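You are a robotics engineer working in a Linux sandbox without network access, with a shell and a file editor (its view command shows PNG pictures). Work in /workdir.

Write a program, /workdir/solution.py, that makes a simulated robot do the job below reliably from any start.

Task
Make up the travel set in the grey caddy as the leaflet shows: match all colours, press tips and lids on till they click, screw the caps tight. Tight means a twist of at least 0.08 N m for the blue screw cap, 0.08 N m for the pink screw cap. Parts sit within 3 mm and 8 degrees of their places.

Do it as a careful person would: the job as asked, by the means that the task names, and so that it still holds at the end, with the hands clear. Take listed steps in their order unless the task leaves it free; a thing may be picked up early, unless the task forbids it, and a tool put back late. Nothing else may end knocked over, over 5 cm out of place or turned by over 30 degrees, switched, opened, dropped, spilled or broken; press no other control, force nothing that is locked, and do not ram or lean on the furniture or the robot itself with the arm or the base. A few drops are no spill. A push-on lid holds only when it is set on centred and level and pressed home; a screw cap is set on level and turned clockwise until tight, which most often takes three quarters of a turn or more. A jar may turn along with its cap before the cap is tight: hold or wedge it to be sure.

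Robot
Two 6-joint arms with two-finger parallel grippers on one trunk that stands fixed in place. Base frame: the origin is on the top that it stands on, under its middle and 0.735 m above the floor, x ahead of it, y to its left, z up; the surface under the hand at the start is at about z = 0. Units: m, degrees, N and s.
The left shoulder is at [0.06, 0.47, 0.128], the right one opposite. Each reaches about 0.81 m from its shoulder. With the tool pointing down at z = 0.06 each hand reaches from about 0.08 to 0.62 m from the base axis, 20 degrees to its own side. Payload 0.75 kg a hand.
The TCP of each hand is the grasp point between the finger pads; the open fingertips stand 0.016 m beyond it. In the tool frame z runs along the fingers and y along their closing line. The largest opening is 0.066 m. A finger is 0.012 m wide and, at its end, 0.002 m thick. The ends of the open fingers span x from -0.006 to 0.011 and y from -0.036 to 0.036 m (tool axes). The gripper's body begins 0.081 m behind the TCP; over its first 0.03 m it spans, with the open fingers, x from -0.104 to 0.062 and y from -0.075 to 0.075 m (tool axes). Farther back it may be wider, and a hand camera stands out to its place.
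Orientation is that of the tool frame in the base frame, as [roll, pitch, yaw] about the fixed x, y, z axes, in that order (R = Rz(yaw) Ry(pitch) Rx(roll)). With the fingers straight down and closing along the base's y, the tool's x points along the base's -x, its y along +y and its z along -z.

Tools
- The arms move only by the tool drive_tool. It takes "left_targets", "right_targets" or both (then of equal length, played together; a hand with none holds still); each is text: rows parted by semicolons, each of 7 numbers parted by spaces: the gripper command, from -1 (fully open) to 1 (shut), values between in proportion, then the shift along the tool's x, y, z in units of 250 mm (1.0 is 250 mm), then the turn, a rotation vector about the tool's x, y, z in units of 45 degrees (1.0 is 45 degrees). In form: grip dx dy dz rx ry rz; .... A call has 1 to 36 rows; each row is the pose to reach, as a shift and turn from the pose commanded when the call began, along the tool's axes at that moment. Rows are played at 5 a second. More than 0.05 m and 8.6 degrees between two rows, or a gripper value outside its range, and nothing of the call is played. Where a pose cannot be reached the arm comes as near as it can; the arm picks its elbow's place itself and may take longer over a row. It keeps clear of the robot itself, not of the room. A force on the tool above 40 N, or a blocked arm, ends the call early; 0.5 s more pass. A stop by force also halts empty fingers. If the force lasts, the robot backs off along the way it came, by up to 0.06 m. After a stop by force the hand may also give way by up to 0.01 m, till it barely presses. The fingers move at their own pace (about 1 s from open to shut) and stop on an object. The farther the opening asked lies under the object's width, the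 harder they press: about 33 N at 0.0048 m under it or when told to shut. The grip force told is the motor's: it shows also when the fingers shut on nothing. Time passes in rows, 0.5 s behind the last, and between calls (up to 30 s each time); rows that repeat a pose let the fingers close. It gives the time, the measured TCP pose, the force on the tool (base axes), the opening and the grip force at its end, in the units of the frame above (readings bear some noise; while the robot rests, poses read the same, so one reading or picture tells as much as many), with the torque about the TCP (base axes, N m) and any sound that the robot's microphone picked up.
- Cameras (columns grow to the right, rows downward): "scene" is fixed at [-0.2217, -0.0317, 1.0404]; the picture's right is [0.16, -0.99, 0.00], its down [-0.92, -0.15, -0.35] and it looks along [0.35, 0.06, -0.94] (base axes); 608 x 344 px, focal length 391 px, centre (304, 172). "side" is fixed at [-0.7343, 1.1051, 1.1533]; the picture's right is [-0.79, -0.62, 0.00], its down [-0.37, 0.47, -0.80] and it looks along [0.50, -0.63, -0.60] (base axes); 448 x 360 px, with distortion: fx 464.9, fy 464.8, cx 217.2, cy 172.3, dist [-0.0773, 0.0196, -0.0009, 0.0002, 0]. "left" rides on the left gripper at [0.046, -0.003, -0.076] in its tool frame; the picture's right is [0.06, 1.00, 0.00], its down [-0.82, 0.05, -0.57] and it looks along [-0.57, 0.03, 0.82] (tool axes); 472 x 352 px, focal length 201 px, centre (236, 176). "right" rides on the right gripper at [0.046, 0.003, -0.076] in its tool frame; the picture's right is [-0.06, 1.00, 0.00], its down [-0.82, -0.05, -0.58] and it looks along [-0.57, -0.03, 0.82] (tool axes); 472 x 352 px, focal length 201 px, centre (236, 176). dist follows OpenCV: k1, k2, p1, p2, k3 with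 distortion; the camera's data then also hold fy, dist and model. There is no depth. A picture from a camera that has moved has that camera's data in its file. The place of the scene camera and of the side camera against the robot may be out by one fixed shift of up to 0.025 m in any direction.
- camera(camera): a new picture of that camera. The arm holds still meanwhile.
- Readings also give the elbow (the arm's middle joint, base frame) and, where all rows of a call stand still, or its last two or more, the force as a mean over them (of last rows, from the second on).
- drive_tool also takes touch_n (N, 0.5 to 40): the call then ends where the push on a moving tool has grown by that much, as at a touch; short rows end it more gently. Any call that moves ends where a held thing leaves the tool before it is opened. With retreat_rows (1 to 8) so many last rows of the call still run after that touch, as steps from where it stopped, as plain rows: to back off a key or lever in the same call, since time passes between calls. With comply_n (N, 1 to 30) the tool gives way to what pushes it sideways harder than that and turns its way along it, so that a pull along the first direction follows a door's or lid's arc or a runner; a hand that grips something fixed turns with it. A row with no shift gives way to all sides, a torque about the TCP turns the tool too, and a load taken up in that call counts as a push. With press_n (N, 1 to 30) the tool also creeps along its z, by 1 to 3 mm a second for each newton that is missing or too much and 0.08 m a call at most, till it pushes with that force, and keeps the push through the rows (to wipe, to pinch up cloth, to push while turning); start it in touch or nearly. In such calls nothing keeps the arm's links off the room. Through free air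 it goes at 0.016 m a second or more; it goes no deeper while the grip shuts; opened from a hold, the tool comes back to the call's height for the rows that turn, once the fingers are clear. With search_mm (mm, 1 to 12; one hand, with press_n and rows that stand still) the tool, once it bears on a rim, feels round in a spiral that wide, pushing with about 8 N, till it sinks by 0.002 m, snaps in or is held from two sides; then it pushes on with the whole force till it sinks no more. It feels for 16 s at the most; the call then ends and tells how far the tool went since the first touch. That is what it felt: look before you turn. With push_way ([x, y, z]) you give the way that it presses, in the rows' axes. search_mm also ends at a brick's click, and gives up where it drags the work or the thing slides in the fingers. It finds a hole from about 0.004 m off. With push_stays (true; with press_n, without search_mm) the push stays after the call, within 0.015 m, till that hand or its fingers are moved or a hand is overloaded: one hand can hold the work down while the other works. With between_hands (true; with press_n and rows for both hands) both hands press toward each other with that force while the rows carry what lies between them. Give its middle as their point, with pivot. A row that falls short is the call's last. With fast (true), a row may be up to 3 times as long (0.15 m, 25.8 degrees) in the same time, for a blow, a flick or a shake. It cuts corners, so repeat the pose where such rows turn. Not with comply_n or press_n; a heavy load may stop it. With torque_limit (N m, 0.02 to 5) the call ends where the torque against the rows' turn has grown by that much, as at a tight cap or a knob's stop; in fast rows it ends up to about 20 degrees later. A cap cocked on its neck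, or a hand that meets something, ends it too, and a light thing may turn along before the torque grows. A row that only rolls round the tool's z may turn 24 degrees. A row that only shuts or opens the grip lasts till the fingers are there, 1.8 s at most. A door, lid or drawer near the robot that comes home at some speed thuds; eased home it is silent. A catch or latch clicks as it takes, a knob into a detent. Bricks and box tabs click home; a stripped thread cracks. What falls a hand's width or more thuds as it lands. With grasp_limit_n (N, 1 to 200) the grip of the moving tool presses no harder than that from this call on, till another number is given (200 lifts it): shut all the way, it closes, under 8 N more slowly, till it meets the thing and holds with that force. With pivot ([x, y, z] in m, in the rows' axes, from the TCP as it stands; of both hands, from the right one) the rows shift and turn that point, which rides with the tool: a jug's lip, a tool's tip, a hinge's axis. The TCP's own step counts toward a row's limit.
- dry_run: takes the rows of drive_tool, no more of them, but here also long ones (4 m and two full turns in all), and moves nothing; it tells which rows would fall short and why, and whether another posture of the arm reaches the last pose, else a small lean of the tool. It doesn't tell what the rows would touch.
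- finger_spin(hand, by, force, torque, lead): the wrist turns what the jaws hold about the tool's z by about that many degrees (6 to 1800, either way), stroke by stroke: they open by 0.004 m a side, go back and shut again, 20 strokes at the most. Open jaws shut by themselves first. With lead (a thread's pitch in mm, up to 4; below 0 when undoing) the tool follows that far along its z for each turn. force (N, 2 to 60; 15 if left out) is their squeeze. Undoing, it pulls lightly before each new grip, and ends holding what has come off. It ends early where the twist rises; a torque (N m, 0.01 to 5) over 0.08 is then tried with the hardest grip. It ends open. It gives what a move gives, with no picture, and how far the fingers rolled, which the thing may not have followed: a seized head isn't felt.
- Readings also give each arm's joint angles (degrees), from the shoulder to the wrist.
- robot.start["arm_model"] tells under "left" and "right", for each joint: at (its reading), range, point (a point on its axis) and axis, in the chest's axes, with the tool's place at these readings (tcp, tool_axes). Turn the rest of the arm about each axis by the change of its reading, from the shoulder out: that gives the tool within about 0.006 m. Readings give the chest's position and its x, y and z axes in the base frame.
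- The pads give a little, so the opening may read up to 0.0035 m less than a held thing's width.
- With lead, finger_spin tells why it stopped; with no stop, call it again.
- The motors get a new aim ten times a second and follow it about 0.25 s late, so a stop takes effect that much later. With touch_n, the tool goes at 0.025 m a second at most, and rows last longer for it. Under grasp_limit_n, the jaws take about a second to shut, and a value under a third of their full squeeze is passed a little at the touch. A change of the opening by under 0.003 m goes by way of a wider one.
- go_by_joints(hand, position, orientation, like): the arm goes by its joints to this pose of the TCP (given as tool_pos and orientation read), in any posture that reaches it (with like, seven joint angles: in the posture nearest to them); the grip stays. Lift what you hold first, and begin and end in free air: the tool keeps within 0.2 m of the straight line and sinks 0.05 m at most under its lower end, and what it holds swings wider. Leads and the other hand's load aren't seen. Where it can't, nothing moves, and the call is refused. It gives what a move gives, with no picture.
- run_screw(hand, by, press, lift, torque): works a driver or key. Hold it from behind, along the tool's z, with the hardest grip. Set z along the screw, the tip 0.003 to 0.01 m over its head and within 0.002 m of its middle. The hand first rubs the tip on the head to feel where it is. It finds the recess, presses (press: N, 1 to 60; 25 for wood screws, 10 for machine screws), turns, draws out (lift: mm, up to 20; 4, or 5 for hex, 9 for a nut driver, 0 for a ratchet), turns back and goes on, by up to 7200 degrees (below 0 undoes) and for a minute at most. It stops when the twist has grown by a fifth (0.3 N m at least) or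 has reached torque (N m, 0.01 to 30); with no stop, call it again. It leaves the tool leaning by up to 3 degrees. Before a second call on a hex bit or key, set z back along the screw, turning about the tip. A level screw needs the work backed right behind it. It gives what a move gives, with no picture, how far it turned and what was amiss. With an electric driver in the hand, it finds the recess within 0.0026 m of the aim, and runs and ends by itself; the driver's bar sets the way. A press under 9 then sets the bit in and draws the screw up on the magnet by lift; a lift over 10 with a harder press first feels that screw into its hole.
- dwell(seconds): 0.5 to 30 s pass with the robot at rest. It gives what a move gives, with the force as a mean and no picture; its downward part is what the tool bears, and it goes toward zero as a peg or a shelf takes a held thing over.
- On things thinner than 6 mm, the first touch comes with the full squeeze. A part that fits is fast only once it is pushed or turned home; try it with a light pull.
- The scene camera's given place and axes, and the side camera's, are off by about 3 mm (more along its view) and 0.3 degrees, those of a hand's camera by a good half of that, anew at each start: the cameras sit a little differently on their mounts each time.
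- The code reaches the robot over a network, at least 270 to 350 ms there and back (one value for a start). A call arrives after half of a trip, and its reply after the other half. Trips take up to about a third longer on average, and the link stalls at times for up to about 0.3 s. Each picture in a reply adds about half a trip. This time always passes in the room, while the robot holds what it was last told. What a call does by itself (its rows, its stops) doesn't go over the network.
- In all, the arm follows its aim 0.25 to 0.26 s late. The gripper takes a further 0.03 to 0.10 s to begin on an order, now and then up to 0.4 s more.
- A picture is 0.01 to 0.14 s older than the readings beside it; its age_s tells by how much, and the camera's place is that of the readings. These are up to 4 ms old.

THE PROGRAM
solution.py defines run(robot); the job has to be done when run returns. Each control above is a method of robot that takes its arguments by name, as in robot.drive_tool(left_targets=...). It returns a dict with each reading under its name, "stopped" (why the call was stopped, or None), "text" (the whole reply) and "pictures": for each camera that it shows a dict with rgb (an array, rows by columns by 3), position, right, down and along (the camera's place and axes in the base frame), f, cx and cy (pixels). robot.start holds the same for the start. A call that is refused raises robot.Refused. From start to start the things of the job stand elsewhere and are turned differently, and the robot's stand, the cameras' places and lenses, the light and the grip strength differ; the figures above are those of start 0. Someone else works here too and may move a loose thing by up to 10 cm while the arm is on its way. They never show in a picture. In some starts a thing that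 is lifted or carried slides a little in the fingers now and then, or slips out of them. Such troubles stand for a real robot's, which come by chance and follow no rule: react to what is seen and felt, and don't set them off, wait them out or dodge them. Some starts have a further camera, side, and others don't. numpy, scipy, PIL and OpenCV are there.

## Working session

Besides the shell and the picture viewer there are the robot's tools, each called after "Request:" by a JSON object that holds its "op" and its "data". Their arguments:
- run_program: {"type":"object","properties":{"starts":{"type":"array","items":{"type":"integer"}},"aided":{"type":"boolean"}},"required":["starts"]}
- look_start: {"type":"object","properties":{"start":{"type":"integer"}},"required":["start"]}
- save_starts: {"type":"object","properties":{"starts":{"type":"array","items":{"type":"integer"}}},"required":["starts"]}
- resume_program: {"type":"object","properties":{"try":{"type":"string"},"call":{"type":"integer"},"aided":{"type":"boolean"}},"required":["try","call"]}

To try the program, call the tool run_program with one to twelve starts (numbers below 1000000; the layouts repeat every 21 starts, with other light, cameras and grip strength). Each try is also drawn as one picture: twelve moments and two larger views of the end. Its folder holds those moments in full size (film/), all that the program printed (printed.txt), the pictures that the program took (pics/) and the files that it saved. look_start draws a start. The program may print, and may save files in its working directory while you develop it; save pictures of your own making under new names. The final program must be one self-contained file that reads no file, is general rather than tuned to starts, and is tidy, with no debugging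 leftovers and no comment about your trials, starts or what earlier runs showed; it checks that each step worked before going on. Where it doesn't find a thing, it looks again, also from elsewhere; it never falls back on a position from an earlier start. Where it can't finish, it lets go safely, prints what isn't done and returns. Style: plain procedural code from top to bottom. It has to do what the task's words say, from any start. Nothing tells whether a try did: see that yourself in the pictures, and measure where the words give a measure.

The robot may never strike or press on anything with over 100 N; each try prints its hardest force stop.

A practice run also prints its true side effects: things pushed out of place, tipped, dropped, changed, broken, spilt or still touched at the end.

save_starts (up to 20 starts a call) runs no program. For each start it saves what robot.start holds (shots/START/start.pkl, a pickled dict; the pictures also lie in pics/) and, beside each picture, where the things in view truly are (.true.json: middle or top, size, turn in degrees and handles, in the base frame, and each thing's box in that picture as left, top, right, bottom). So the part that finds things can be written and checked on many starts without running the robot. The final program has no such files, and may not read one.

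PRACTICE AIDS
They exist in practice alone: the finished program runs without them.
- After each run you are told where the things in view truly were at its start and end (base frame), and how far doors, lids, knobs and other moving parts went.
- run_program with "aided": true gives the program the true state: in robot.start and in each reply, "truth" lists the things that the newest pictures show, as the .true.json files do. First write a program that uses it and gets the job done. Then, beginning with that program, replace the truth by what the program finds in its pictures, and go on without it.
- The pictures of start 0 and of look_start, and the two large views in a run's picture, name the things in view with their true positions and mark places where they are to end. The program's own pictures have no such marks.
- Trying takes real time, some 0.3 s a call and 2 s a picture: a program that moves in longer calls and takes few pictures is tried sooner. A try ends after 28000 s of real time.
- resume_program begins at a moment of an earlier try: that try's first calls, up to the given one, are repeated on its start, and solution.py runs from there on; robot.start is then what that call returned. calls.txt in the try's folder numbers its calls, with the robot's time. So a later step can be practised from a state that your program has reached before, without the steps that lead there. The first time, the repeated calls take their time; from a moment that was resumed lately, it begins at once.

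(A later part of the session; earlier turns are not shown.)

```bash
cd /workdir && ls && wc -l src/*.py && cat build.sh && cat dev/x_flip.py
```

```text
__pycache__
build.sh
crop.py
dev
mock.py
mont.py
pics
runs
shots
solution.py
src
start0
t1.py
t10.py
t11.py
t12.py
t13.py
t14.py
t15.py
t16.py
t17.py
t18.py
t19.py
t2.py
t20.py
t21.py
t22.py
t23.py
t24.py
t25.py
t26.py
t27.py
t28.py
t29.py
t3.py
t30.py
t31.py
t32.py
t33.py
t34.py
t35.py
t36.py
t37.py
t38.py
t39.py
t4.py
t40.py
t41.py
t42.py
t43.py
t44.py
t45.py
t46.py
t47.py
t5.py
t50.py
t51.py
t52.py
t53.py
t54.py
t55.py
t56.py
t57.py
t58.py
t59.py
t6.py
t60.py
t61.py
t62.py
t63.py
t64.py
t65.py
t66.py
t67.py
t68.py
t69.py
t7.py
t70.py
t71.py
t72.py
t73.py
t74.py
t75.py
t76.py
t77.py
t78.py
t79.py
t8.py
t80.py
t81.py
t82.py
t83.py
t84.py
t85.py
t86.py
t87.py
t88.py
t89.py
t9.py
truth.py
tt.py
v
   163 src/1_geom.py
   195 src/2_shapes.py
   315 src/3_move.py
   208 src/4_see.py
   379 src/5_find.py
   189 src/6_plan.py
   698 src/7_handle.py
   160 src/9_run.py
  2307 total
#!/bin/bash
# usage: build.sh [extra files]  -> solution.py
cd /workdir; cat src/[0-9]_*.py "$@" > solution.py; python -m py_compile solution.py && wc -l solution.py


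def lay(name, tilt):
    "practice only: leaves the part in another rest pose"
    global resting_poses
    keep = resting_poses
    def only(name, spot):
        frames = turn(Z, np.arange(0, 360 if tilt % 180 else 1, 40) * DEG) @ turn(X, tilt * DEG) @ shift(*-SHAPES[name]['centre'])
        return [shift(*spot) @ raised(frame, -mapped(frame, SHAPES[name]['hull'])[:, Z].min()) for frame in frames]
    resting_poses = only
    session['work'] = name
    try:
        for _ in range(2):
            try:
                if status[name] == 'lost': hunt(name)
                deliver(name, aside=True); break
            except Trouble as t:
                dbg('LAY TROUBLE', name, t)
                resting_poses = keep
                for hand in HANDS: recover(hand)
                resting_poses = only
    finally:
        resting_poses = keep
    session['moved'].clear(); session['tried'].clear(); dbg('LAID', name, tilt); dbg_truth(name)


def fake_bottles():
    for name in ('blue bottle', 'pink bottle', 'blue tip', 'pink tip', 'blue cap', 'pink cap'):
        if name in place:
            SHAPES['real ' + name] = SHAPES[name]; place['real ' + name] = place[name]
        place[name] = seat_of(name); status[name] = 'done'


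def experiment(robot):
    begin(robot); survey(); fake_bottles(); dbg_checkpoint('survey')
    for name, tilt in (('mirror', 65), ('applicator', 70)):
        lay(name, tilt); status[name] = 'lost'
        dbg_checkpoint('laid ' + name)
        for attempt in range(4):
            if ready(name): work_on(name, False)
    for attempt in range(3):
        if ready('case'): work_on('case', False)
    for name in ('green lid', 'white lid'):
        lay(name, 90); lay(name, 180)
        views = []
        for _ in range(3):
            views.append(look_at(middle_of(name, place[name]), views)); dbg('FLIPVIEW', name)
    dbg_checkpoint('flipped')
    for name in ('green lid', 'white lid'):
        for attempt in range(3):
            if ready(name): work_on(name, False)
    for hand in HANDS: park(hand)
    print(status)
```

```bash
cd /workdir && cat src/1_geom.py src/2_shapes.py src/3_move.py
```

```text
"""Makes up the lens travel set in its caddy.

Poses are 4 x 4 matrices in the base frame, in metres; the tables of shapes are in millimetres.
"""
from itertools import product

import cv2
import numpy as np
from scipy.optimize import least_squares
from scipy.spatial.transform import Rotation

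MM = 0.001
DEG = np.pi / 180
X, Y, Z = 0, 1, 2
UP = np.array([0, 0, 1.0])


# ---------------------------------------------------------------- poses

def pose(rotation=np.eye(3), position=(0, 0, 0)):
    rotation, position = np.asarray(rotation, float), np.asarray(position, float)
    result = np.zeros(np.broadcast_shapes(rotation.shape[:-2], position.shape[:-1]) + (4, 4))
    result[..., :3, :3] = rotation
    result[..., :3, 3] = position
    result[..., 3, 3] = 1
    return result


def shift(x=0, y=0, z=0):
    return pose(position=np.stack(np.broadcast_arrays(x, y, z), -1))


def turn(axis, angle):
    result = pose(position=np.zeros(np.shape(angle) + (3,)))
    i, j = (axis + 1) % 3, (axis + 2) % 3
    result[..., i, i] = result[..., j, j] = np.cos(angle)
    result[..., j, i] = np.sin(angle)
    result[..., i, j] = -np.sin(angle)
    return result


def inverse(frame):
    back = np.swapaxes(frame[..., :3, :3], -1, -2)
    return pose(back, -(back @ frame[..., :3, 3:])[..., 0])


def rotated(frame, vectors):
    return np.asarray(vectors, float) @ np.swapaxes(frame[..., :3, :3], -1, -2)


def mapped(frame, points):
    origin = frame[..., :3, 3]
    return rotated(frame, points) + (origin if np.ndim(points) == 1 else origin[..., None, :])


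def nudged(frame, step):
    """The frame shifted by step[:3] and turned about its origin by step[3:], in the outer axes."""
    step = np.asarray(step, float)
    spin = Rotation.from_rotvec(step[..., 3:].reshape(-1, 3)).as_matrix().reshape(step.shape[:-1] + (3, 3))
    return pose(spin @ frame[..., :3, :3], frame[..., :3, 3] + step[..., :3])


def offset(frame, base):
    """The step that nudges base into frame."""
    spin = Rotation.from_matrix(frame[:3, :3] @ base[:3, :3].T).as_rotvec()
    return np.r_[frame[:3, 3] - base[:3, 3], spin]


def length(vectors):
    return np.linalg.norm(vectors, axis=-1)


def unit(vectors):
    return vectors / (length(vectors)[..., None] + 1e-12)


def lean(frame):
    return np.arccos(np.clip(frame[..., 2, 2], -1, 1))


def heading(frame):
    return np.arctan2(frame[..., 1, 0] - frame[..., 0, 1], frame[..., 0, 0] + frame[..., 1, 1])


def raised(frame, height):
    return shift(z=height) @ frame


def upright(frame):
    return pose(position=frame[:3, 3]) @ turn(Z, heading(frame))


def pointing_down(x, y, z, yaw, pitch=0, roll=0):
    return shift(x, y, z) @ turn(Z, yaw * DEG) @ turn(Y, pitch * DEG) @ turn(X, roll * DEG) @ turn(Y, np.pi)


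# ---------------------------------------------------------------- arms

HANDS = ('left', 'right')
SIDE = {'left': 1.0, 'right': -1.0}
SHOULDER = {hand: np.array([0.06, 0.47 * SIDE[hand], 0.128]) for hand in HANDS}
ELBOW, FOREARM, HAND_LENGTH = (0.05955, 0.3), 0.3, 0.1998
JOINT_RANGE = np.array([[-100, -95, 14, -120, 10, -171], [170, 66, 172, 120, 123, 171]]) * DEG
TOOL_SKEW = -0.0008


def links(hand, q):
    """Frames of the upper arm, forearm, forearm end, wrist and tool."""
    q, sense = np.asarray(q, float), -SIDE[hand]
    upper = shift(*SHOULDER[hand]) @ turn(Z, sense * q[..., 0]) @ turn(Y, q[..., 1])
    fore = upper @ shift(ELBOW[0], 0, ELBOW[1]) @ turn(Y, q[..., 2])
    end = fore @ shift(z=FOREARM) @ turn(Z, sense * q[..., 3])
    wrist = end @ turn(Y, q[..., 4])
    tool = wrist @ turn(Z, sense * (q[..., 5] - TOOL_SKEW)) @ shift(z=HAND_LENGTH) @ turn(Y, TOOL_SKEW)
    return upper, fore, end, wrist, tool


def forward(hand, q):
    return links(hand, q)[4]


def backward(hand, tool):
    """Joint angles for a tool pose; NaN where it is out of reach."""
    sense = -SIDE[hand]
    wrist = tool @ turn(Y, -TOOL_SKEW) @ shift(z=-HAND_LENGTH)
    at = wrist[..., :3, 3] - SHOULDER[hand]
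    bearing, radius = np.arctan2(at[..., 1], at[..., 0]), length(at[..., :2])
    upper, crook = np.hypot(*ELBOW), np.arctan2(*ELBOW)
    cosine = (length(at) ** 2 - upper ** 2 - FOREARM ** 2) / (2 * upper * FOREARM)
    bend = np.arccos(np.where(abs(cosine) <= 1, cosine, np.nan))
    q1 = np.arctan2(radius, at[..., 2]) - np.arctan2(FOREARM * np.sin(bend), upper + FOREARM * cosine) - crook
    rest = inverse(turn(Z, bearing) @ turn(Y, q1 + bend + crook)) @ wrist
    return np.stack([sense * bearing, q1, bend + crook, sense * np.arctan2(rest[..., 1, 2], rest[..., 0, 2]),
                     lean(rest), sense * np.arctan2(rest[..., 2, 1], -rest[..., 2, 0]) + TOOL_SKEW], -1)


def within_range(q, spare=0.0):
    return np.all((q >= JOINT_RANGE[0] + spare) & (q <= JOINT_RANGE[1] - spare), -1)


def joint_axes(hand, q):
    """Axis of each joint and a point on it."""
    upper, fore, end, wrist, _ = links(hand, q)
    sense = -SIDE[hand]
    axes = [np.broadcast_to([0, 0, sense], upper.shape[:-2] + (3,)), upper[..., :3, 1], fore[..., :3, 1],
            sense * fore[..., :3, 2], wrist[..., :3, 1], sense * wrist[..., :3, 2]]
    return np.stack(axes, -2), np.stack([f[..., :3, 3] for f in (upper, upper, fore, end, end, end)], -2)


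def jacobian(hand, q, point):
    axes, origins = joint_axes(hand, q)
    return np.vstack([np.cross(axes, point - origins).T, axes.T])


def weight_torques(hand, q):
    upper, fore, _, wrist, tool = links(hand, q)
    axes, origins = joint_axes(hand, q)
    torques = np.zeros(np.shape(q))
    for mass, frame, centre, last in ((0.8, upper, (0.04, 0, 0.204), 1), (0.74, fore, (0, 0, 0.18), 2),
                                      (0.12, wrist, (0, 0, 0.045), 4), (0.68, tool, (-0.02, 0, -0.1), 5)):
        moments = np.cross(mapped(frame, centre)[..., None, :] - origins, [0, 0, -9.81 * mass])
        torques += (moments * axes).sum(-1) * (np.arange(6) <= last)
    return torques


# ---------------------------------------------------------------- shapes

# How an edge shows: the mix of red, green and blue that is higher on its inner side (none: any step in brightness).
EDGE_MIX = {'blue': (-1, 0, 1), 'pink': (0.8, -1.2, 0.4), 'green': (-0.7, 1.2, -0.5), 'yellow': (0.5, 0.6, -1.1),
            'wood': (1, 0, -1), 'white': (0.3, 0.3, 0.4), 'dark': (-0.35, -0.35, -0.35), 'any': (0, 0, 0)}


def piece(profile, colour=None, core=(0, 0), at=(0, 0), marks=None, solid=True, hull=True):
    """A body swept round a rounded rectangle, whose straight sides have the half lengths core.

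    The profile lists (corner radius, height[, share of the core]), outward along the bottom, up, and inward over
    the top. Its outline shows in colour; marks tells how the rims at some points of the profile show.
    """
    profile = np.array([(*point, 1)[:3] for point in profile], float)
    marks = marks or {}
    blocks = [(*at, *np.multiply(core, max(a[2], b[2]) if a[2] == b[2] else (a[2] + b[2]) / 2), a[0], b[0], a[1], b[1])
              for a, b in zip(profile, profile[1:]) if solid and b[1] > a[1]]
    if not colour and not marks:
        return {'blocks': np.reshape(blocks, (-1, 8)) * MM}
    spacing = max(3.0, max(core) / 9)
    rings, ring_marks = [], []
    for k, (a, b) in enumerate(zip(profile, profile[1:])):
        span = np.hypot(b[0] - a[0] + (b[2] - a[2]) * max(core), b[1] - a[1])
        cuts = int(np.ceil(span / spacing)) if colour else 1
        rings += [a + (b - a) * i / cuts for i in range(cuts)]
        ring_marks += [marks.get(k, '')] + [''] * (cuts - 1)
    rings = np.array(rings + [profile[-1]])
    arc = 4 if max(core) else 8 if profile[:, 0].max() > 4.5 else 4
    anchors, rays = [], []
    for quarter, signs in enumerate(((1, 1), (-1, 1), (-1, -1), (1, -1))):
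        corner, following = np.multiply(core, signs), np.multiply(core, (-signs[1], signs[0]))
        cuts = int(np.ceil(length(following - corner) / spacing))
        anchors += [corner] * arc + [corner + (following - corner) * i / cuts for i in range(cuts)]
        rays += [(quarter + i / arc) * np.pi / 2 for i in range(arc)] + [(quarter + 1) * np.pi / 2] * cuts
    rays = np.stack([np.cos(rays), np.sin(rays), np.zeros(len(rays))], -1)
    grid = np.c_[anchors, np.zeros(len(rays))] * rings[:, 2, None, None] + rays * rings[:, 0, None, None] * (1 + 0.2 / arc ** 2)
    grid = (grid + np.c_[np.tile(at, (len(rings), 1)), rings[:, 1]][:, None]) * MM
    ahead = np.roll(grid, -1, 1)
    areas = np.cross(ahead[1:] - grid[:-1], grid[1:] - ahead[:-1]) / 2
    normals = unit(areas)
    count, outlined = len(rays), bool(colour and hull)
    rim_mix = np.repeat(np.array([EDGE_MIX[mark or colour or 'any'] for mark in ring_marks[1:]], float)[:, None], count, 1)
    rim_convex = (normals[:-1] * unit(grid[2:] - grid[1:-1])).sum(-1) < -0.02
    rim_rule = np.where(np.array(ring_marks[1:])[:, None] != '', 2, rim_convex * outlined)
    before = np.roll(normals, 1, 1)
    side_rule = ((before * unit((ahead - grid)[1:] + (ahead - grid)[:-1])).sum(-1) < -0.02) * outlined
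    rims = [(grid + ahead)[1:-1] / 2, (ahead - grid)[1:-1], normals[:-1], normals[1:],
            np.broadcast_to(rays, rim_mix.shape), rim_mix, rim_rule[..., None]]
    sides = [(grid[1:] + grid[:-1]) / 2, grid[1:] - grid[:-1], normals, before, normals,
             np.broadcast_to(EDGE_MIX[colour or 'any'], normals.shape), side_rule[..., None]]
    edges = np.vstack([np.concatenate(columns, -1).reshape(-1, 19) for columns in (rims, sides)])
    edges = edges[(edges[:, 18] > 0) & (length(edges[:, 3:6]) > 1e-5)]
    skin = np.concatenate([(grid[1:] + grid[:-1] + ahead[1:] + ahead[:-1]) / 4, areas], -1).reshape(-1, 6)
    return {'blocks': np.reshape(blocks, (-1, 8)) * MM, 'edges': edges, 'colour': colour, 'points': grid.reshape(-1, 3),
            'skin': skin[length(skin[:, 3:]) > 1e-9]}


def slab(width, depth, bottom, top, radius=0.5, at=(0, 0), **looks):
    return piece([(0, bottom, 0), (radius, bottom), (radius, top), (0, top, 0)],
                 core=(width / 2 - radius, depth / 2 - radius), at=at, **looks)


def post(radius, bottom, top, at=(0, 0), **looks):
    return slab(2 * radius, 2 * radius, bottom, top, radius, at, **looks)


def patch(width, depth, radius, height, at, mark):
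    """A painted patch, or the mouth of a pocket, on a level face."""
    return piece([(radius + 0.4, height), (radius, height), (radius - 0.4, height)],
                 core=(width / 2 - radius, depth / 2 - radius), at=at, marks={1: mark}, solid=False)


def shape(*pieces):
    """Blocks (what is solid), edges (what a fit follows), skin (what shows in its colour) and hull (outermost points) of a thing."""
    blocks = np.vstack([p['blocks'] for p in pieces])
    reach = blocks[:, 2:4] + blocks[:, 4:6].max(1, keepdims=True)
    low = np.r_[(blocks[:, :2] - reach).min(0), blocks[:, 6].min()]
    high = np.r_[(blocks[:, :2] + reach).max(0), blocks[:, 7].max()]
    result = {'blocks': blocks, 'centre': (low + high) / 2, 'half': (high - low) / 2,
              'edges': np.vstack([p.get('edges', np.zeros((0, 19))) for p in pieces])}
    for coloured in (p for p in pieces if p.get('colour') not in (None, 'any')):
        total = np.cumsum(length(coloured['skin'][:, 3:]))
        picks = coloured['skin'][np.searchsorted(total, np.sort(np.arange(1, 241) * 0.6180339 % 1) * total[-1])]
        points = np.vstack([p['points'] for p in pieces if 'points' in p])
        extremes = (points @ np.random.default_rng(0).normal(0, 1, (3, 200))).argmax(0)
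        result.update(colour=coloured['colour'], skin=np.c_[picks[:, :3], unit(picks[:, 3:]) * total[-1] / len(picks)],
                      hull=np.vstack([points[np.unique(extremes)], picks[::5, :3]]))
    return result


CADDY_TOP, BOARD_TOP = 28, 8
POCKETS = {'blue bottle': (-56, 24), 'pink bottle': (-2, 24), 'case': (-29, -26), 'mirror': (52, 26),
           'applicator': (52, -24)}
DOTS = {'blue': (-56, 45, 4), 'pink': (-2, 45, 4), 'white': (-71, -26, 3.5), 'green': (13, -26, 3.5)}
WELLS = {'green lid': (18, 0), 'white lid': (-18, 0)}
RING = [(11.9, 8), (11.8, 8), (11.8, 17), (10, 17), (10, 8), (9.9, 8)]

SHAPES = {
    'table': shape(slab(3000, 3000, -100, 0)),
    'wall': shape(slab(3000, 200, 0, 1500)),
    'mast foot': shape(post(52, 0, 36), post(43, 36, 75), post(30, 75, 112)),
    'mast': shape(post(26, 0, 490), post(95, 520, 690, (75, 0))),
    'left base': shape(slab(228, 216, 0, 84, 97, (-3, 0)), post(53, 84, 165), slab(220, 190, 0, 84, 70, (-90, 0))),
    'leaflet': shape(slab(422, 299, -160, 0, at=(0, 151.5), marks={2: 'any'}),
                     slab(112, 69, -0.1, 0, 5, at=(102, 49.5), colour='dark')),
    'caddy': shape(slab(170, 104, 0, CADDY_TOP, 8, marks={2: 'any'}),
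                   patch(26.7, 26.7, 2, CADDY_TOP, POCKETS['blue bottle'], 'dark'),
                   patch(26.7, 26.7, 2, CADDY_TOP, POCKETS['pink bottle'], 'dark'),
                   patch(71, 33, 2, CADDY_TOP, POCKETS['case'], 'dark'),
                   patch(48.8, 4.7, 1, CADDY_TOP, POCKETS['mirror'], 'dark'),
                   patch(13, 13, 6.5, CADDY_TOP, POCKETS['applicator'], 'dark'),
                   *[patch(2 * r, 2 * r, r, CADDY_TOP, (x, y), colour) for colour, (x, y, r) in DOTS.items()]),
    'left board': shape(slab(190, 200, 0, BOARD_TOP, colour='wood'), post(9, 8, 20, (0, 65)),
                        post(9, 8, 14, (0, 0)), post(9, 8, 14, (0, -65))),
    'right board': shape(slab(170, 200, 0, BOARD_TOP, colour='wood'), slab(52, 16, 8, 22, at=(0, 66)),
                         slab(10, 25, 8, 13, at=(8, -64)), slab(10, 25, 8, 13, at=(-36, -64))),
    'case': shape(slab(70, 32, 0, 8, 6, marks={2: 'white'}), piece(RING, 'green', at=WELLS['green lid'], marks={1: 'green', 4: 'pink'}),
                  piece(RING, at=WELLS['white lid'], marks={2: 'white', 3: 'dark'})),
    'green lid': shape(post(14.5, 0, 11.5, colour='green')),
    'white lid': shape(post(14.5, 0, 11.5, colour='any', marks={2: 'white'}), piece([(14.5, 11.5), (0, 11.5)], 'white', hull=False)),
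    'mirror': shape(slab(48, 4, 0, 58, colour='dark')),
    'applicator': shape(piece([(0, 0), (5.95, 0), (5.95, 43.2), (2.8, 50), (2.8, 55), (5.6, 60), (0, 60)], 'yellow')),
}
SHAPES['right base'] = SHAPES['left base']
# Only the mirror's frame is dark.
SHAPES['mirror']['skin'] = np.array([spot for spot in SHAPES['mirror']['skin'] if abs(spot[X]) > 0.0215 or abs(spot[Z] - 0.029) > 0.0265])
for _colour in ('blue', 'pink'):
    SHAPES[_colour + ' bottle'] = shape(
        piece([(0, 0, 0), (3.9, 0), (4.9, 1), (4.9, 46.3), (7.8, 54, 0), (7.8, 66, 0), (4.6, 66, 0), (4.6, 62, 0)], _colour,
              core=(8, 8), marks={6: 'dark'}))
    SHAPES[_colour + ' tip'] = shape(
        piece([(0, 0), (3.6, 0), (4.3, 1), (4.3, 7), (7.4, 7), (7.4, 9.5), (5.2, 9.5), (4.6, 17.5), (1.6, 24), (0, 24)], _colour))
    SHAPES[_colour + ' cap'] = shape(piece([(8.1, 3), (8.1, 0), (11.4, 0), (11.4, 30.7), (0, 30.7)], _colour, marks={1: 'dark'}))

FURNITURE = {
    'table': pose(), 'wall': shift(0, -0.695, 0), 'mast foot': pose(), 'mast': shift(0, 0, 0.105) @ turn(Y, -19 * DEG),
< truncated lines 302-356 >
..., 0, -120, 36), (0, 0, -160, 40), (0, 0, -200, 42)]) * MM
UPPER_BALLS = np.array([(0, 0, z, 32) for z in (80, 130, 180, 230)] + [(x, y, 298, 42) for x in (10, 60) for y in (-24, 24)]) * MM
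FORE_BALLS = np.array([(0, 0, z, 42) for z in (50, 100, 150, 200, 250)]) * MM


# ---------------------------------------------------------------- moving

OPEN = 0.066
# The fingers and what they hold cross the table above this height, clear of any part.
SAFE_HEIGHT = 0.105
STIFFNESS = np.array([43, 250, 230, 10, 55, 10.0])
FRICTION_BAND = np.array([0.27, 0.56, 0.35, 0.07, 0.07, 0.33]) * DEG
FLEX = np.array([0, -0.01, -0.06, -0.17, -0.17, 0]) * DEG

# Per hand: q (joints as read), aim (joints as commanded), width, error and flex (true joints less those read),
# base (the arm's shift on its stand), mount (the camera on the tool), part (what it holds) and hold (that part's pose in the tool frame).
arms = {}
session = {}


class Trouble(Exception):
    """A step cannot go on as planned."""


def true_joints(hand, q):
    return q + arms[hand]['error'] + arms[hand]['flex'] * weight_torques(hand, q)


def tool_pose(hand, q=None):
    return arms[hand]['base'] @ forward(hand, true_joints(hand, arms[hand]['q'] if q is None else q))


def joints_for(hand, tool):
    """The readings at which the tool truly has this pose."""
    q = backward(hand, inverse(arms[hand]['base']) @ tool) - arms[hand]['error']
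    return q - arms[hand]['flex'] * weight_torques(hand, q)


def read_pose(reply, hand):
    return pose(Rotation.from_euler('xyz', reply[hand + '_orientation'], degrees=True).as_matrix(), reply[hand + '_tool_pos'])


def listen(reply):
    """The tip or lid at work is fast when it is heard to snap, and has come out again when it is heard to pop."""
    heard = ''.join(line for line in reply['text'].splitlines() if line.startswith('heard'))
    name = session['work'].replace('cap', 'tip')
    if 'snap' in heard and kind(name) in SNAPPING:
        session['fast'].add(name)
    if 'pop' in heard and name in session['fast']:
        session['fast'].remove(name)
        status[name] = 'lost' if status[name] == 'done' else status[name]
    return reply


def note(reply):
    for hand in HANDS:
        arm = arms[hand]
        q = backward(hand, read_pose(reply, hand))
        coarse = np.delete(reply[hand + '_joint angles'], 2) * DEG
        arm['q'] = q if (abs(q - coarse) < 2 * DEG).all() else coarse
        arm['width'], arm['push'] = reply[hand + '_grip_width'], reply[hand + '_ft_force'][Z]
        arm['twist'] = -read_pose(reply, hand)[:3, Z] @ reply[hand + '_torque']
        arm['sure'] &= not reply['stopped']
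        if arm['part']:
            place[arm['part']] = tool_pose(hand) @ arm['hold']
    return listen(reply)


def resting_aim(hand, q, way):
    """The command that brings the soft joints to rest at q when they come along the given way."""
    sag = (np.array([0, -0.7, 0.55, 0, 0, 0]) + [0, 0.235, 0, 0, 0, 0] * weight_torques(hand, q)) * DEG
    return q - sag + arms[hand]['bias'] + FRICTION_BAND * np.clip(way / (0.03 * DEG), -1, 1)


def renew_aim(hand):
    """Rows count from the commanded pose; where that is not surely known, it is set anew."""
    arm = arms[hand]
    arm['bias'] = np.zeros(6)
    arm['aim'] = resting_aim(hand, arm['q'], 0)
    tool = forward(hand, arm['aim'])
    try:
        note(session['robot'].go_by_joints(hand=hand, position=tool[:3, 3].tolist(), like=np.insert(arm['q'] / DEG, 2, 0).tolist(),
                                           orientation=Rotation.from_matrix(tool[:3, :3]).as_euler('xyz', degrees=True).tolist()))
        arm['sure'] = True
    except session['robot'].Refused:
        pass


def as_rows(hand, start, aims, openings):
    steps = inverse(forward(hand, start)) @ forward(hand, aims)
    grips = np.clip(1 - 2 * np.broadcast_to(openings, len(aims)) / OPEN, -1, 1)
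    rows = np.c_[grips, steps[:, :3, 3] / 0.25, Rotation.from_matrix(steps[:, :3, :3]).as_rotvec(degrees=True) / 45]
    return ';'.join(' '.join('%.6f' % value for value in row) for row in rows)


def holding(hand):
    return arms[hand]['width'] > 0.4 * arms[hand]['grip']


def play(hand, aims, opening=None, fast=False):
    """Drives the hand through these commands, one a row where the steps allow it."""
    arm = arms[hand]
    if opening is not None:
        arm['opening'] = opening
    if not within_range(np.array(aims), -2 * DEG).all() or abs(np.diff([arm['aim'], *aims], axis=0)).max() > 60 * DEG:
        raise Trouble('the %s arm cannot reach there' % hand)
    stride, swing = (0.13, 24 * DEG) if fast else (0.04, 8.2 * DEG)
    rows = []
    for last, aim in zip([arm['aim'], *aims], aims):
        step = offset(forward(hand, aim), forward(hand, last))
        rows += list(np.linspace(last, aim, 2 + int(max(length(step[:3]) / stride, length(step[3:]) / swing)))[1:])
    for first in range(0, len(rows), 36):
        batch = np.array(rows[first:first + 36])
        try:
            reply = note(session['robot'].drive_tool(**{hand + '_targets': as_rows(hand, arm['aim'], batch, arm['opening'])}, fast=fast))
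        except session['robot'].Refused as refusal:
            raise Trouble('the %s arm refused a move: %s' % (hand, refusal))
        arm['aim'] = batch[-1]
        if reply['stopped'] or 'out of reach' in reply['text']:
            arm.update(aim=resting_aim(hand, arm['q'], 0), sure=False)
            raise Trouble('the %s arm was stopped: %s' % (hand, reply['stopped'] or 'out of reach'))
        if arm['part'] and not holding(hand):
            raise Trouble('the %s has slipped out' % arm['part'])


def stay(hand, opening=None):
    play(hand, [arms[hand]['aim']], opening)


def rows_along(hand, corners, stride, swing):
    """Commands along straight joint moves, with the tool's steps under stride and swing, easing into each corner."""
    aims = []
    for a, b in zip(corners, corners[1:]):
        share = np.linspace(0, 1, 41)
        tools = forward(hand, a + (b - a) * share[:, None])
        turns = Rotation.from_matrix(np.swapaxes(tools[:-1, :3, :3], 1, 2) @ tools[1:, :3, :3]).magnitude()
        effort = np.maximum(length(np.diff(tools[:, :3, 3], axis=0)) / stride, turns / swing)
        effort = np.r_[0, np.cumsum(np.maximum(effort, abs(b - a).max() / 40 / (1.5 * swing)) + 1e-9)]
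        count = int(np.ceil(effort[-1] + 0.2))
        marks = np.r_[np.arange(1, count + 1) / count * max(effort[-1] - 0.2, 0.8 * effort[-1]), effort[-1]]
        aims += list(a + (b - a) * np.interp(marks, effort, share)[:, None])
    return aims


def body_balls(hand, q, opening):
    """Centres and radii of balls that fill the arm at these joint angles; the fingers' come first."""
    upper, fore, _, _, tool = links(hand, q)
    finger = FINGER_BALLS + [0, opening / 2, 0, 0]
    groups = ((tool, np.vstack([finger, finger * [1, -1, 1, 1], HAND_BALLS])), (fore, FORE_BALLS), (upper, UPPER_BALLS))
    return (np.concatenate([mapped(frame, balls[:, :3]) for frame, balls in groups], -2),
            np.concatenate([balls[:, 3] for _, balls in groups]))


def other_hand(hand):
    return HANDS[1 - HANDS.index(hand)]


def clearance(hand, q, opening, things, load=None, limit=0.03):
    """Least gap, up to the limit, that the arm and its load (name, pose in the tool) leave to the things at each row of q."""
    q = np.atleast_2d(q)
    centres, radii = body_balls(hand, true_joints(hand, q), opening)
    centres, small = centres + arms[hand]['base'][:3, 3], radii < 0.02
    others = {name: frame for name, frame in things.items() if name != hand + ' base'}
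    gaps = [distance(centres[:, group], others, limit + radii[group].max()) - radii[group] for group in (small, ~small)]
    if load:
        gaps.append(distance(mapped(tool_pose(hand, q) @ load[1], SHAPES[load[0]]['hull']), others, limit))
    return np.minimum(np.hstack(gaps).min(1), limit)


def self_clearance(hand, q, opening, other_q, limit=0.03):
    """The same for the arm's own base and upper arm and for the other arm, which the robot shuns by its own readings."""
    centres, radii = body_balls(hand, np.atleast_2d(q), opening)
    far_centres, far_radii = body_balls(other_hand(hand), other_q, OPEN)
    own, on_hand = hand + ' base', 2 * len(FINGER_BALLS) + len(HAND_BALLS)
    big, far_big, bulk = radii > 0.007, far_radii > 0.007, slice(on_hand - len(HAND_BALLS), on_hand - 2)
    gaps = [distance(centres[:, :on_hand], {own: place[own]}, limit + 0.045) - radii[:on_hand] + 0.003,
            (length(centres[:, big, None] - far_centres[far_big]) - far_radii[far_big]).min(-1) - radii[big] - 0.02,
            (length(centres[:, bulk, None] - centres[:, None, -len(UPPER_BALLS):]) - UPPER_BALLS[:, 3]).min(-1) - radii[bulk]]
    return np.minimum(np.hstack(gaps).min(1), limit)


def load_of(hand):
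    return (arms[hand]['part'], arms[hand]['hold']) if arms[hand]['part'] else None


def plan_path(hand, start, goal, opening):
    """Corners of a free way in joint space, or None."""
    load, things, other_q = load_of(hand), all_but(arms[hand]['part']), arms[other_hand(hand)]['q']
    ends = np.array([start, goal])
    end_points = tool_pose(hand, ends)[:, :3, 3]

    def gaps(q):
        return np.array([clearance(hand, q, opening, things, load), self_clearance(hand, q, opening, other_q),
                         clearance(hand, q, opening, {'table': shift(z=SAFE_HEIGHT - 0.03)}, load)])

    end_gaps = gaps(ends)
    if end_gaps[:2, 1].min() < 0:
        return None

    def free(a, b, margin):
        if not within_range(b):
            return False
        count = int(np.ceil((abs(b - a) * [0.5, 0.55, 0.45, 0.25, 0.25, 0.12]).sum() / 0.015)) + 1
        q = np.linspace(a, b, count + 1)
        away = length(tool_pose(hand, q)[:, None, :3, 3] - end_points)
        return (gaps(q) >= np.minimum(margin, (end_gaps[:, None] - 0.003 + 0.12 * away).min(-1))).all()

    def lifted(q, rise, back=0.0):
        tool = tool_pose(hand, q)
        inward = unit(SHOULDER[hand] - tool[:3, 3]) * [1, 1, 0]
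        return joints_for(hand, shift(*(inward * back + [0, 0, rise])) @ tool)

    if free(start, goal, 0.025):
        return [start, goal]
    middle = (start + goal) / 2
    routes = [[lifted(middle, rise, back)] for rise, back in ((0.01, 0.06), (0.05, 0), (0.02, 0.12), (0.1, 0.03), (0.08, 0.1))]
    for height, back in ((0.13, 0), (0.17, 0.02), (0.22, 0.05)):
        first, last = ([lifted(q, height - point[Z], back)] * (point[Z] < height).item() for q, point in zip(ends, end_points))
        routes += [first + last, first + [lifted(middle, height - tool_pose(hand, middle)[Z, 3], 0.1)] + last]
    for margin in (0.02, 0.01):
        for vias in routes:
            corners = [start] + vias + [goal]
            if vias and all(free(a, b, margin) for a, b in zip(corners, corners[1:])):
                return corners
    # No simple way is free: ways are grown from both ends toward random poses till two of them meet.
    rng, grown = np.random.default_rng(0), [[[start]], [[goal]]]
    for count in range(240):
        via = (start, goal, start + (goal - start) * rng.uniform(0, 1, 6))[min(count % 6, 2)]
        via = via + rng.normal(0, count * DEG / 10, 6) * [1, 1, 1, 0, 1, 1]
        via = lifted(via, rng.uniform(0.13, 0.17 + count / 2000) - tool_pose(hand, via)[Z, 3], rng.uniform(-0.08, 0.12))
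        reached = [next((way + [via] for way in sorted(ways, key=lambda way: length(way[-1] - via) + 0.3 * len(way))[:3]
                         if free(way[-1], via, 0.01)), None) for ways in grown]
        if all(reached):
            return reached[0] + reached[1][-2::-1]
        for ways, way in zip(grown, reached):
            ways += [way] * bool(way)
    return None


def travel(hand, goal, opening=None):
    """Goes to these joint readings by a free way."""
    arm = arms[hand]
    if not arm['sure']:
        renew_aim(hand)
    width = arm['width'] if opening is None else max(opening, arm['width'])
    corners = plan_path(hand, arm['q'], goal, width) if within_range(goal) else None
    if corners is None:
        raise Trouble('there is no free way for the %s arm' % hand)
    arm['bias'] = np.zeros(6)
    aims = [arm['aim']] + [resting_aim(hand, b, b - a) for a, b in zip(corners, corners[1:])]
    play(hand, rows_along(hand, aims, *((0.045, 15 * DEG) if arm['part'] else (0.075, 19 * DEG))) + aims[-1:], opening, fast=True)
    arm['sure'] &= bool((abs(arm['q'] - goal) < 2.5 * DEG).all())


def follow(hand, q, opening=None, free=True):
    """Takes the joints through these readings; in free air it learns from where they come to rest."""
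    arm = arms[hand]
    start = arm['q']
    ways = np.diff(np.vstack([start, q]), axis=0) * len(q)
    aims = list(resting_aim(hand, q, ways))
    arm['target'] = q[-1]
    play(hand, aims + aims[-1:], opening)
    if free:
        moved = (abs(ways[-1]) > 0.03 * DEG) & (abs(q[-1] - arm['q']) < 1.5 * DEG)
        arm['bias'] = arm['bias'] + 0.55 * moved * (q[-1] - arm['q'])


def glide(hand, goal, speed=0.06, opening=None, free=True):
    """Moves the tool straight to the goal."""
    start = tool_pose(hand)
    step = offset(goal, start)
    count = int(np.ceil(max(length(step[:3]) / (0.2 * speed), length(step[3:]) / (5 * DEG), 1)))
    q = joints_for(hand, nudged(start, step * np.linspace(0, 1, count + 1)[:, None]))
    follow(hand, arms[hand]['q'] + q[1:] - q[0], opening, free)


def touching(hand):
    return arms[hand]['push'] > 4.5


def trim(hand, goal, point, tolerance, tries=4):
    """Brings a point that rides with the tool (in the tool frame) close to its place at the goal."""
    for _ in range(tries):
        tool = tool_pose(hand)
        miss = mapped(goal, point) - mapped(tool, point)
        dbg('    trim', miss / MM, offset(goal, tool)[3:] / DEG)
        if length(miss * [1, 1, 0.7]) < tolerance and length(offset(goal, tool)[3:]) < 1.3 * DEG or touching(hand):
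            break
        glide(hand, goal, 0.04)


def give(hand, frame, force):
    """How far the soft joints let the frame, which rides with the tool, yield to a force."""
    slopes = jacobian(hand, arms[hand]['q'], frame[:3, 3])
    return slopes @ (slopes[:3].T @ force / STIFFNESS)


def bear(hand, frame, force, rows):
    """Takes the held part toward this pose, and so far beyond that it pushes there with the force."""
    arm = arms[hand]
    q = joints_for(hand, frame @ inverse(arm['hold']))
    q = q + jacobian(hand, arm['q'], frame[:3, 3])[:3].T @ force / STIFFNESS
    aims = resting_aim(hand, np.linspace(arm['target'], q, rows + 1)[[*range(1, rows + 1), rows]], 3 * (q - arm['target']) / rows)
    arm['target'] = q
    play(hand, aims)


def home(hand):
    return joints_for(hand, pointing_down(0.27, 0.40 * SIDE[hand], 0.2, -20 * SIDE[hand]))


def parked(hand):
    return length(tool_pose(hand)[:3, 3] - tool_pose(hand, home(hand))[:3, 3]) < 0.05


def park(hand):
    if not parked(hand):
        travel(hand, home(hand))
```

```bash
cd /workdir && sed -n 135,195p src/2_shapes.py
```

```text
    SHAPES[_colour + ' cap'] = shape(piece([(8.1, 3), (8.1, 0), (11.4, 0), (11.4, 30.7), (0, 30.7)], _colour, marks={1: 'dark'}))

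FURNITURE = {
    'table': pose(), 'wall': shift(0, -0.695, 0), 'mast foot': pose(), 'mast': shift(0, 0, 0.105) @ turn(Y, -19 * DEG),
    'left base': shift(*SHOULDER['left'][:2], 0), 'right base': shift(*SHOULDER['right'][:2], 0),
}
LEAFLET_PANEL = shift(0, -0.0965, 0) @ turn(X, 62 * DEG)

# Where things stand now.
place = {}


def depth_outside(name, frame, points):
    """Signed distance of the points from a thing's blocks."""
    blocks = SHAPES[name]['blocks']
    local = mapped(inverse(frame), points)[..., None, :]
    dx, dy = (abs(local[..., k] - blocks[:, k]) - blocks[:, 2 + k] for k in (X, Y))
    up = np.clip((local[..., Z] - blocks[:, 6]) / (blocks[:, 7] - blocks[:, 6]), 0, 1)
    side = np.hypot(np.maximum(dx, 0), np.maximum(dy, 0)) + np.minimum(np.maximum(dx, dy), 0)
    side -= blocks[:, 4] + (blocks[:, 5] - blocks[:, 4]) * up
    dz = np.maximum(blocks[:, 6] - local[..., Z], local[..., Z] - blocks[:, 7])
    return (np.hypot(np.maximum(side, 0), np.maximum(dz, 0)) + np.minimum(np.maximum(side, dz), 0)).min(-1)


def distance(points, things, limit):
    """Distance of the points from the nearest of the things, up to the limit."""
    flat = points.reshape(-1, 3)
    result = np.full(len(flat), limit)
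    low, high = flat.min(0, initial=9), flat.max(0, initial=-9)
    for name, frame in things.items():
        middle = mapped(frame, SHAPES[name]['centre'])
        half = abs(frame[:3, :3]) @ SHAPES[name]['half'] + limit
        if (middle - half > high).any() or (middle + half < low).any():
            continue
        near = np.flatnonzero(abs(flat[:, Z] - middle[Z]) < half[Z])
        near = near[(abs(flat[near, Y] - middle[Y]) < half[Y]) & (abs(flat[near, X] - middle[X]) < half[X])]
        result[near] = np.minimum(result[near], depth_outside(name, frame, flat[near]))
    return result.reshape(points.shape[:-1])


def all_but(*names):
    return {name: frame for name, frame in place.items() if name not in names}


def finger_balls():
    """Balls (x, y beyond the pad, z, radius) that fill one finger."""
    balls = [(x, 20, -70, 14) for x in (-9, 9)]
    for back in (1, 4, 8, 13, 20, 28, 38, 50, 61):
        inner, outer = 0.09 * back, np.interp(back, (0, 10, 31, 50, 66), (2, 6.5, 15, 19, 21))
        radius = (outer - inner) / 2
        balls += [(x, inner + radius, 16 - back, radius)
                  for x in np.linspace(-2.5 - 0.36 * back + radius, 7.5 + 0.38 * back - radius, 4)]
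    return np.array(balls) * MM


FINGER_BALLS = finger_balls()
HAND_BALLS = np.array([(x, y, -92, 16) for x in (-9, 9) for y in (-63, -42, -21, 0, 21, 42, 63)]
                      + [(x, y, z, 23) for x, z in ((-86, -116), (-66, -126)) for y in (-9, 9)]
                      + [(48, 0, -78, 16), (-42, 0, -130, 18), (-6, 0, -120, 36), (0, 0, -160, 40), (0, 0, -200, 42)]) * MM
UPPER_BALLS = np.array([(0, 0, z, 32) for z in (80, 130, 180, 230)] + [(x, y, 298, 42) for x in (10, 60) for y in (-24, 24)]) * MM
FORE_BALLS = np.array([(0, 0, z, 42) for z in (50, 100, 150, 200, 250)]) * MM
```

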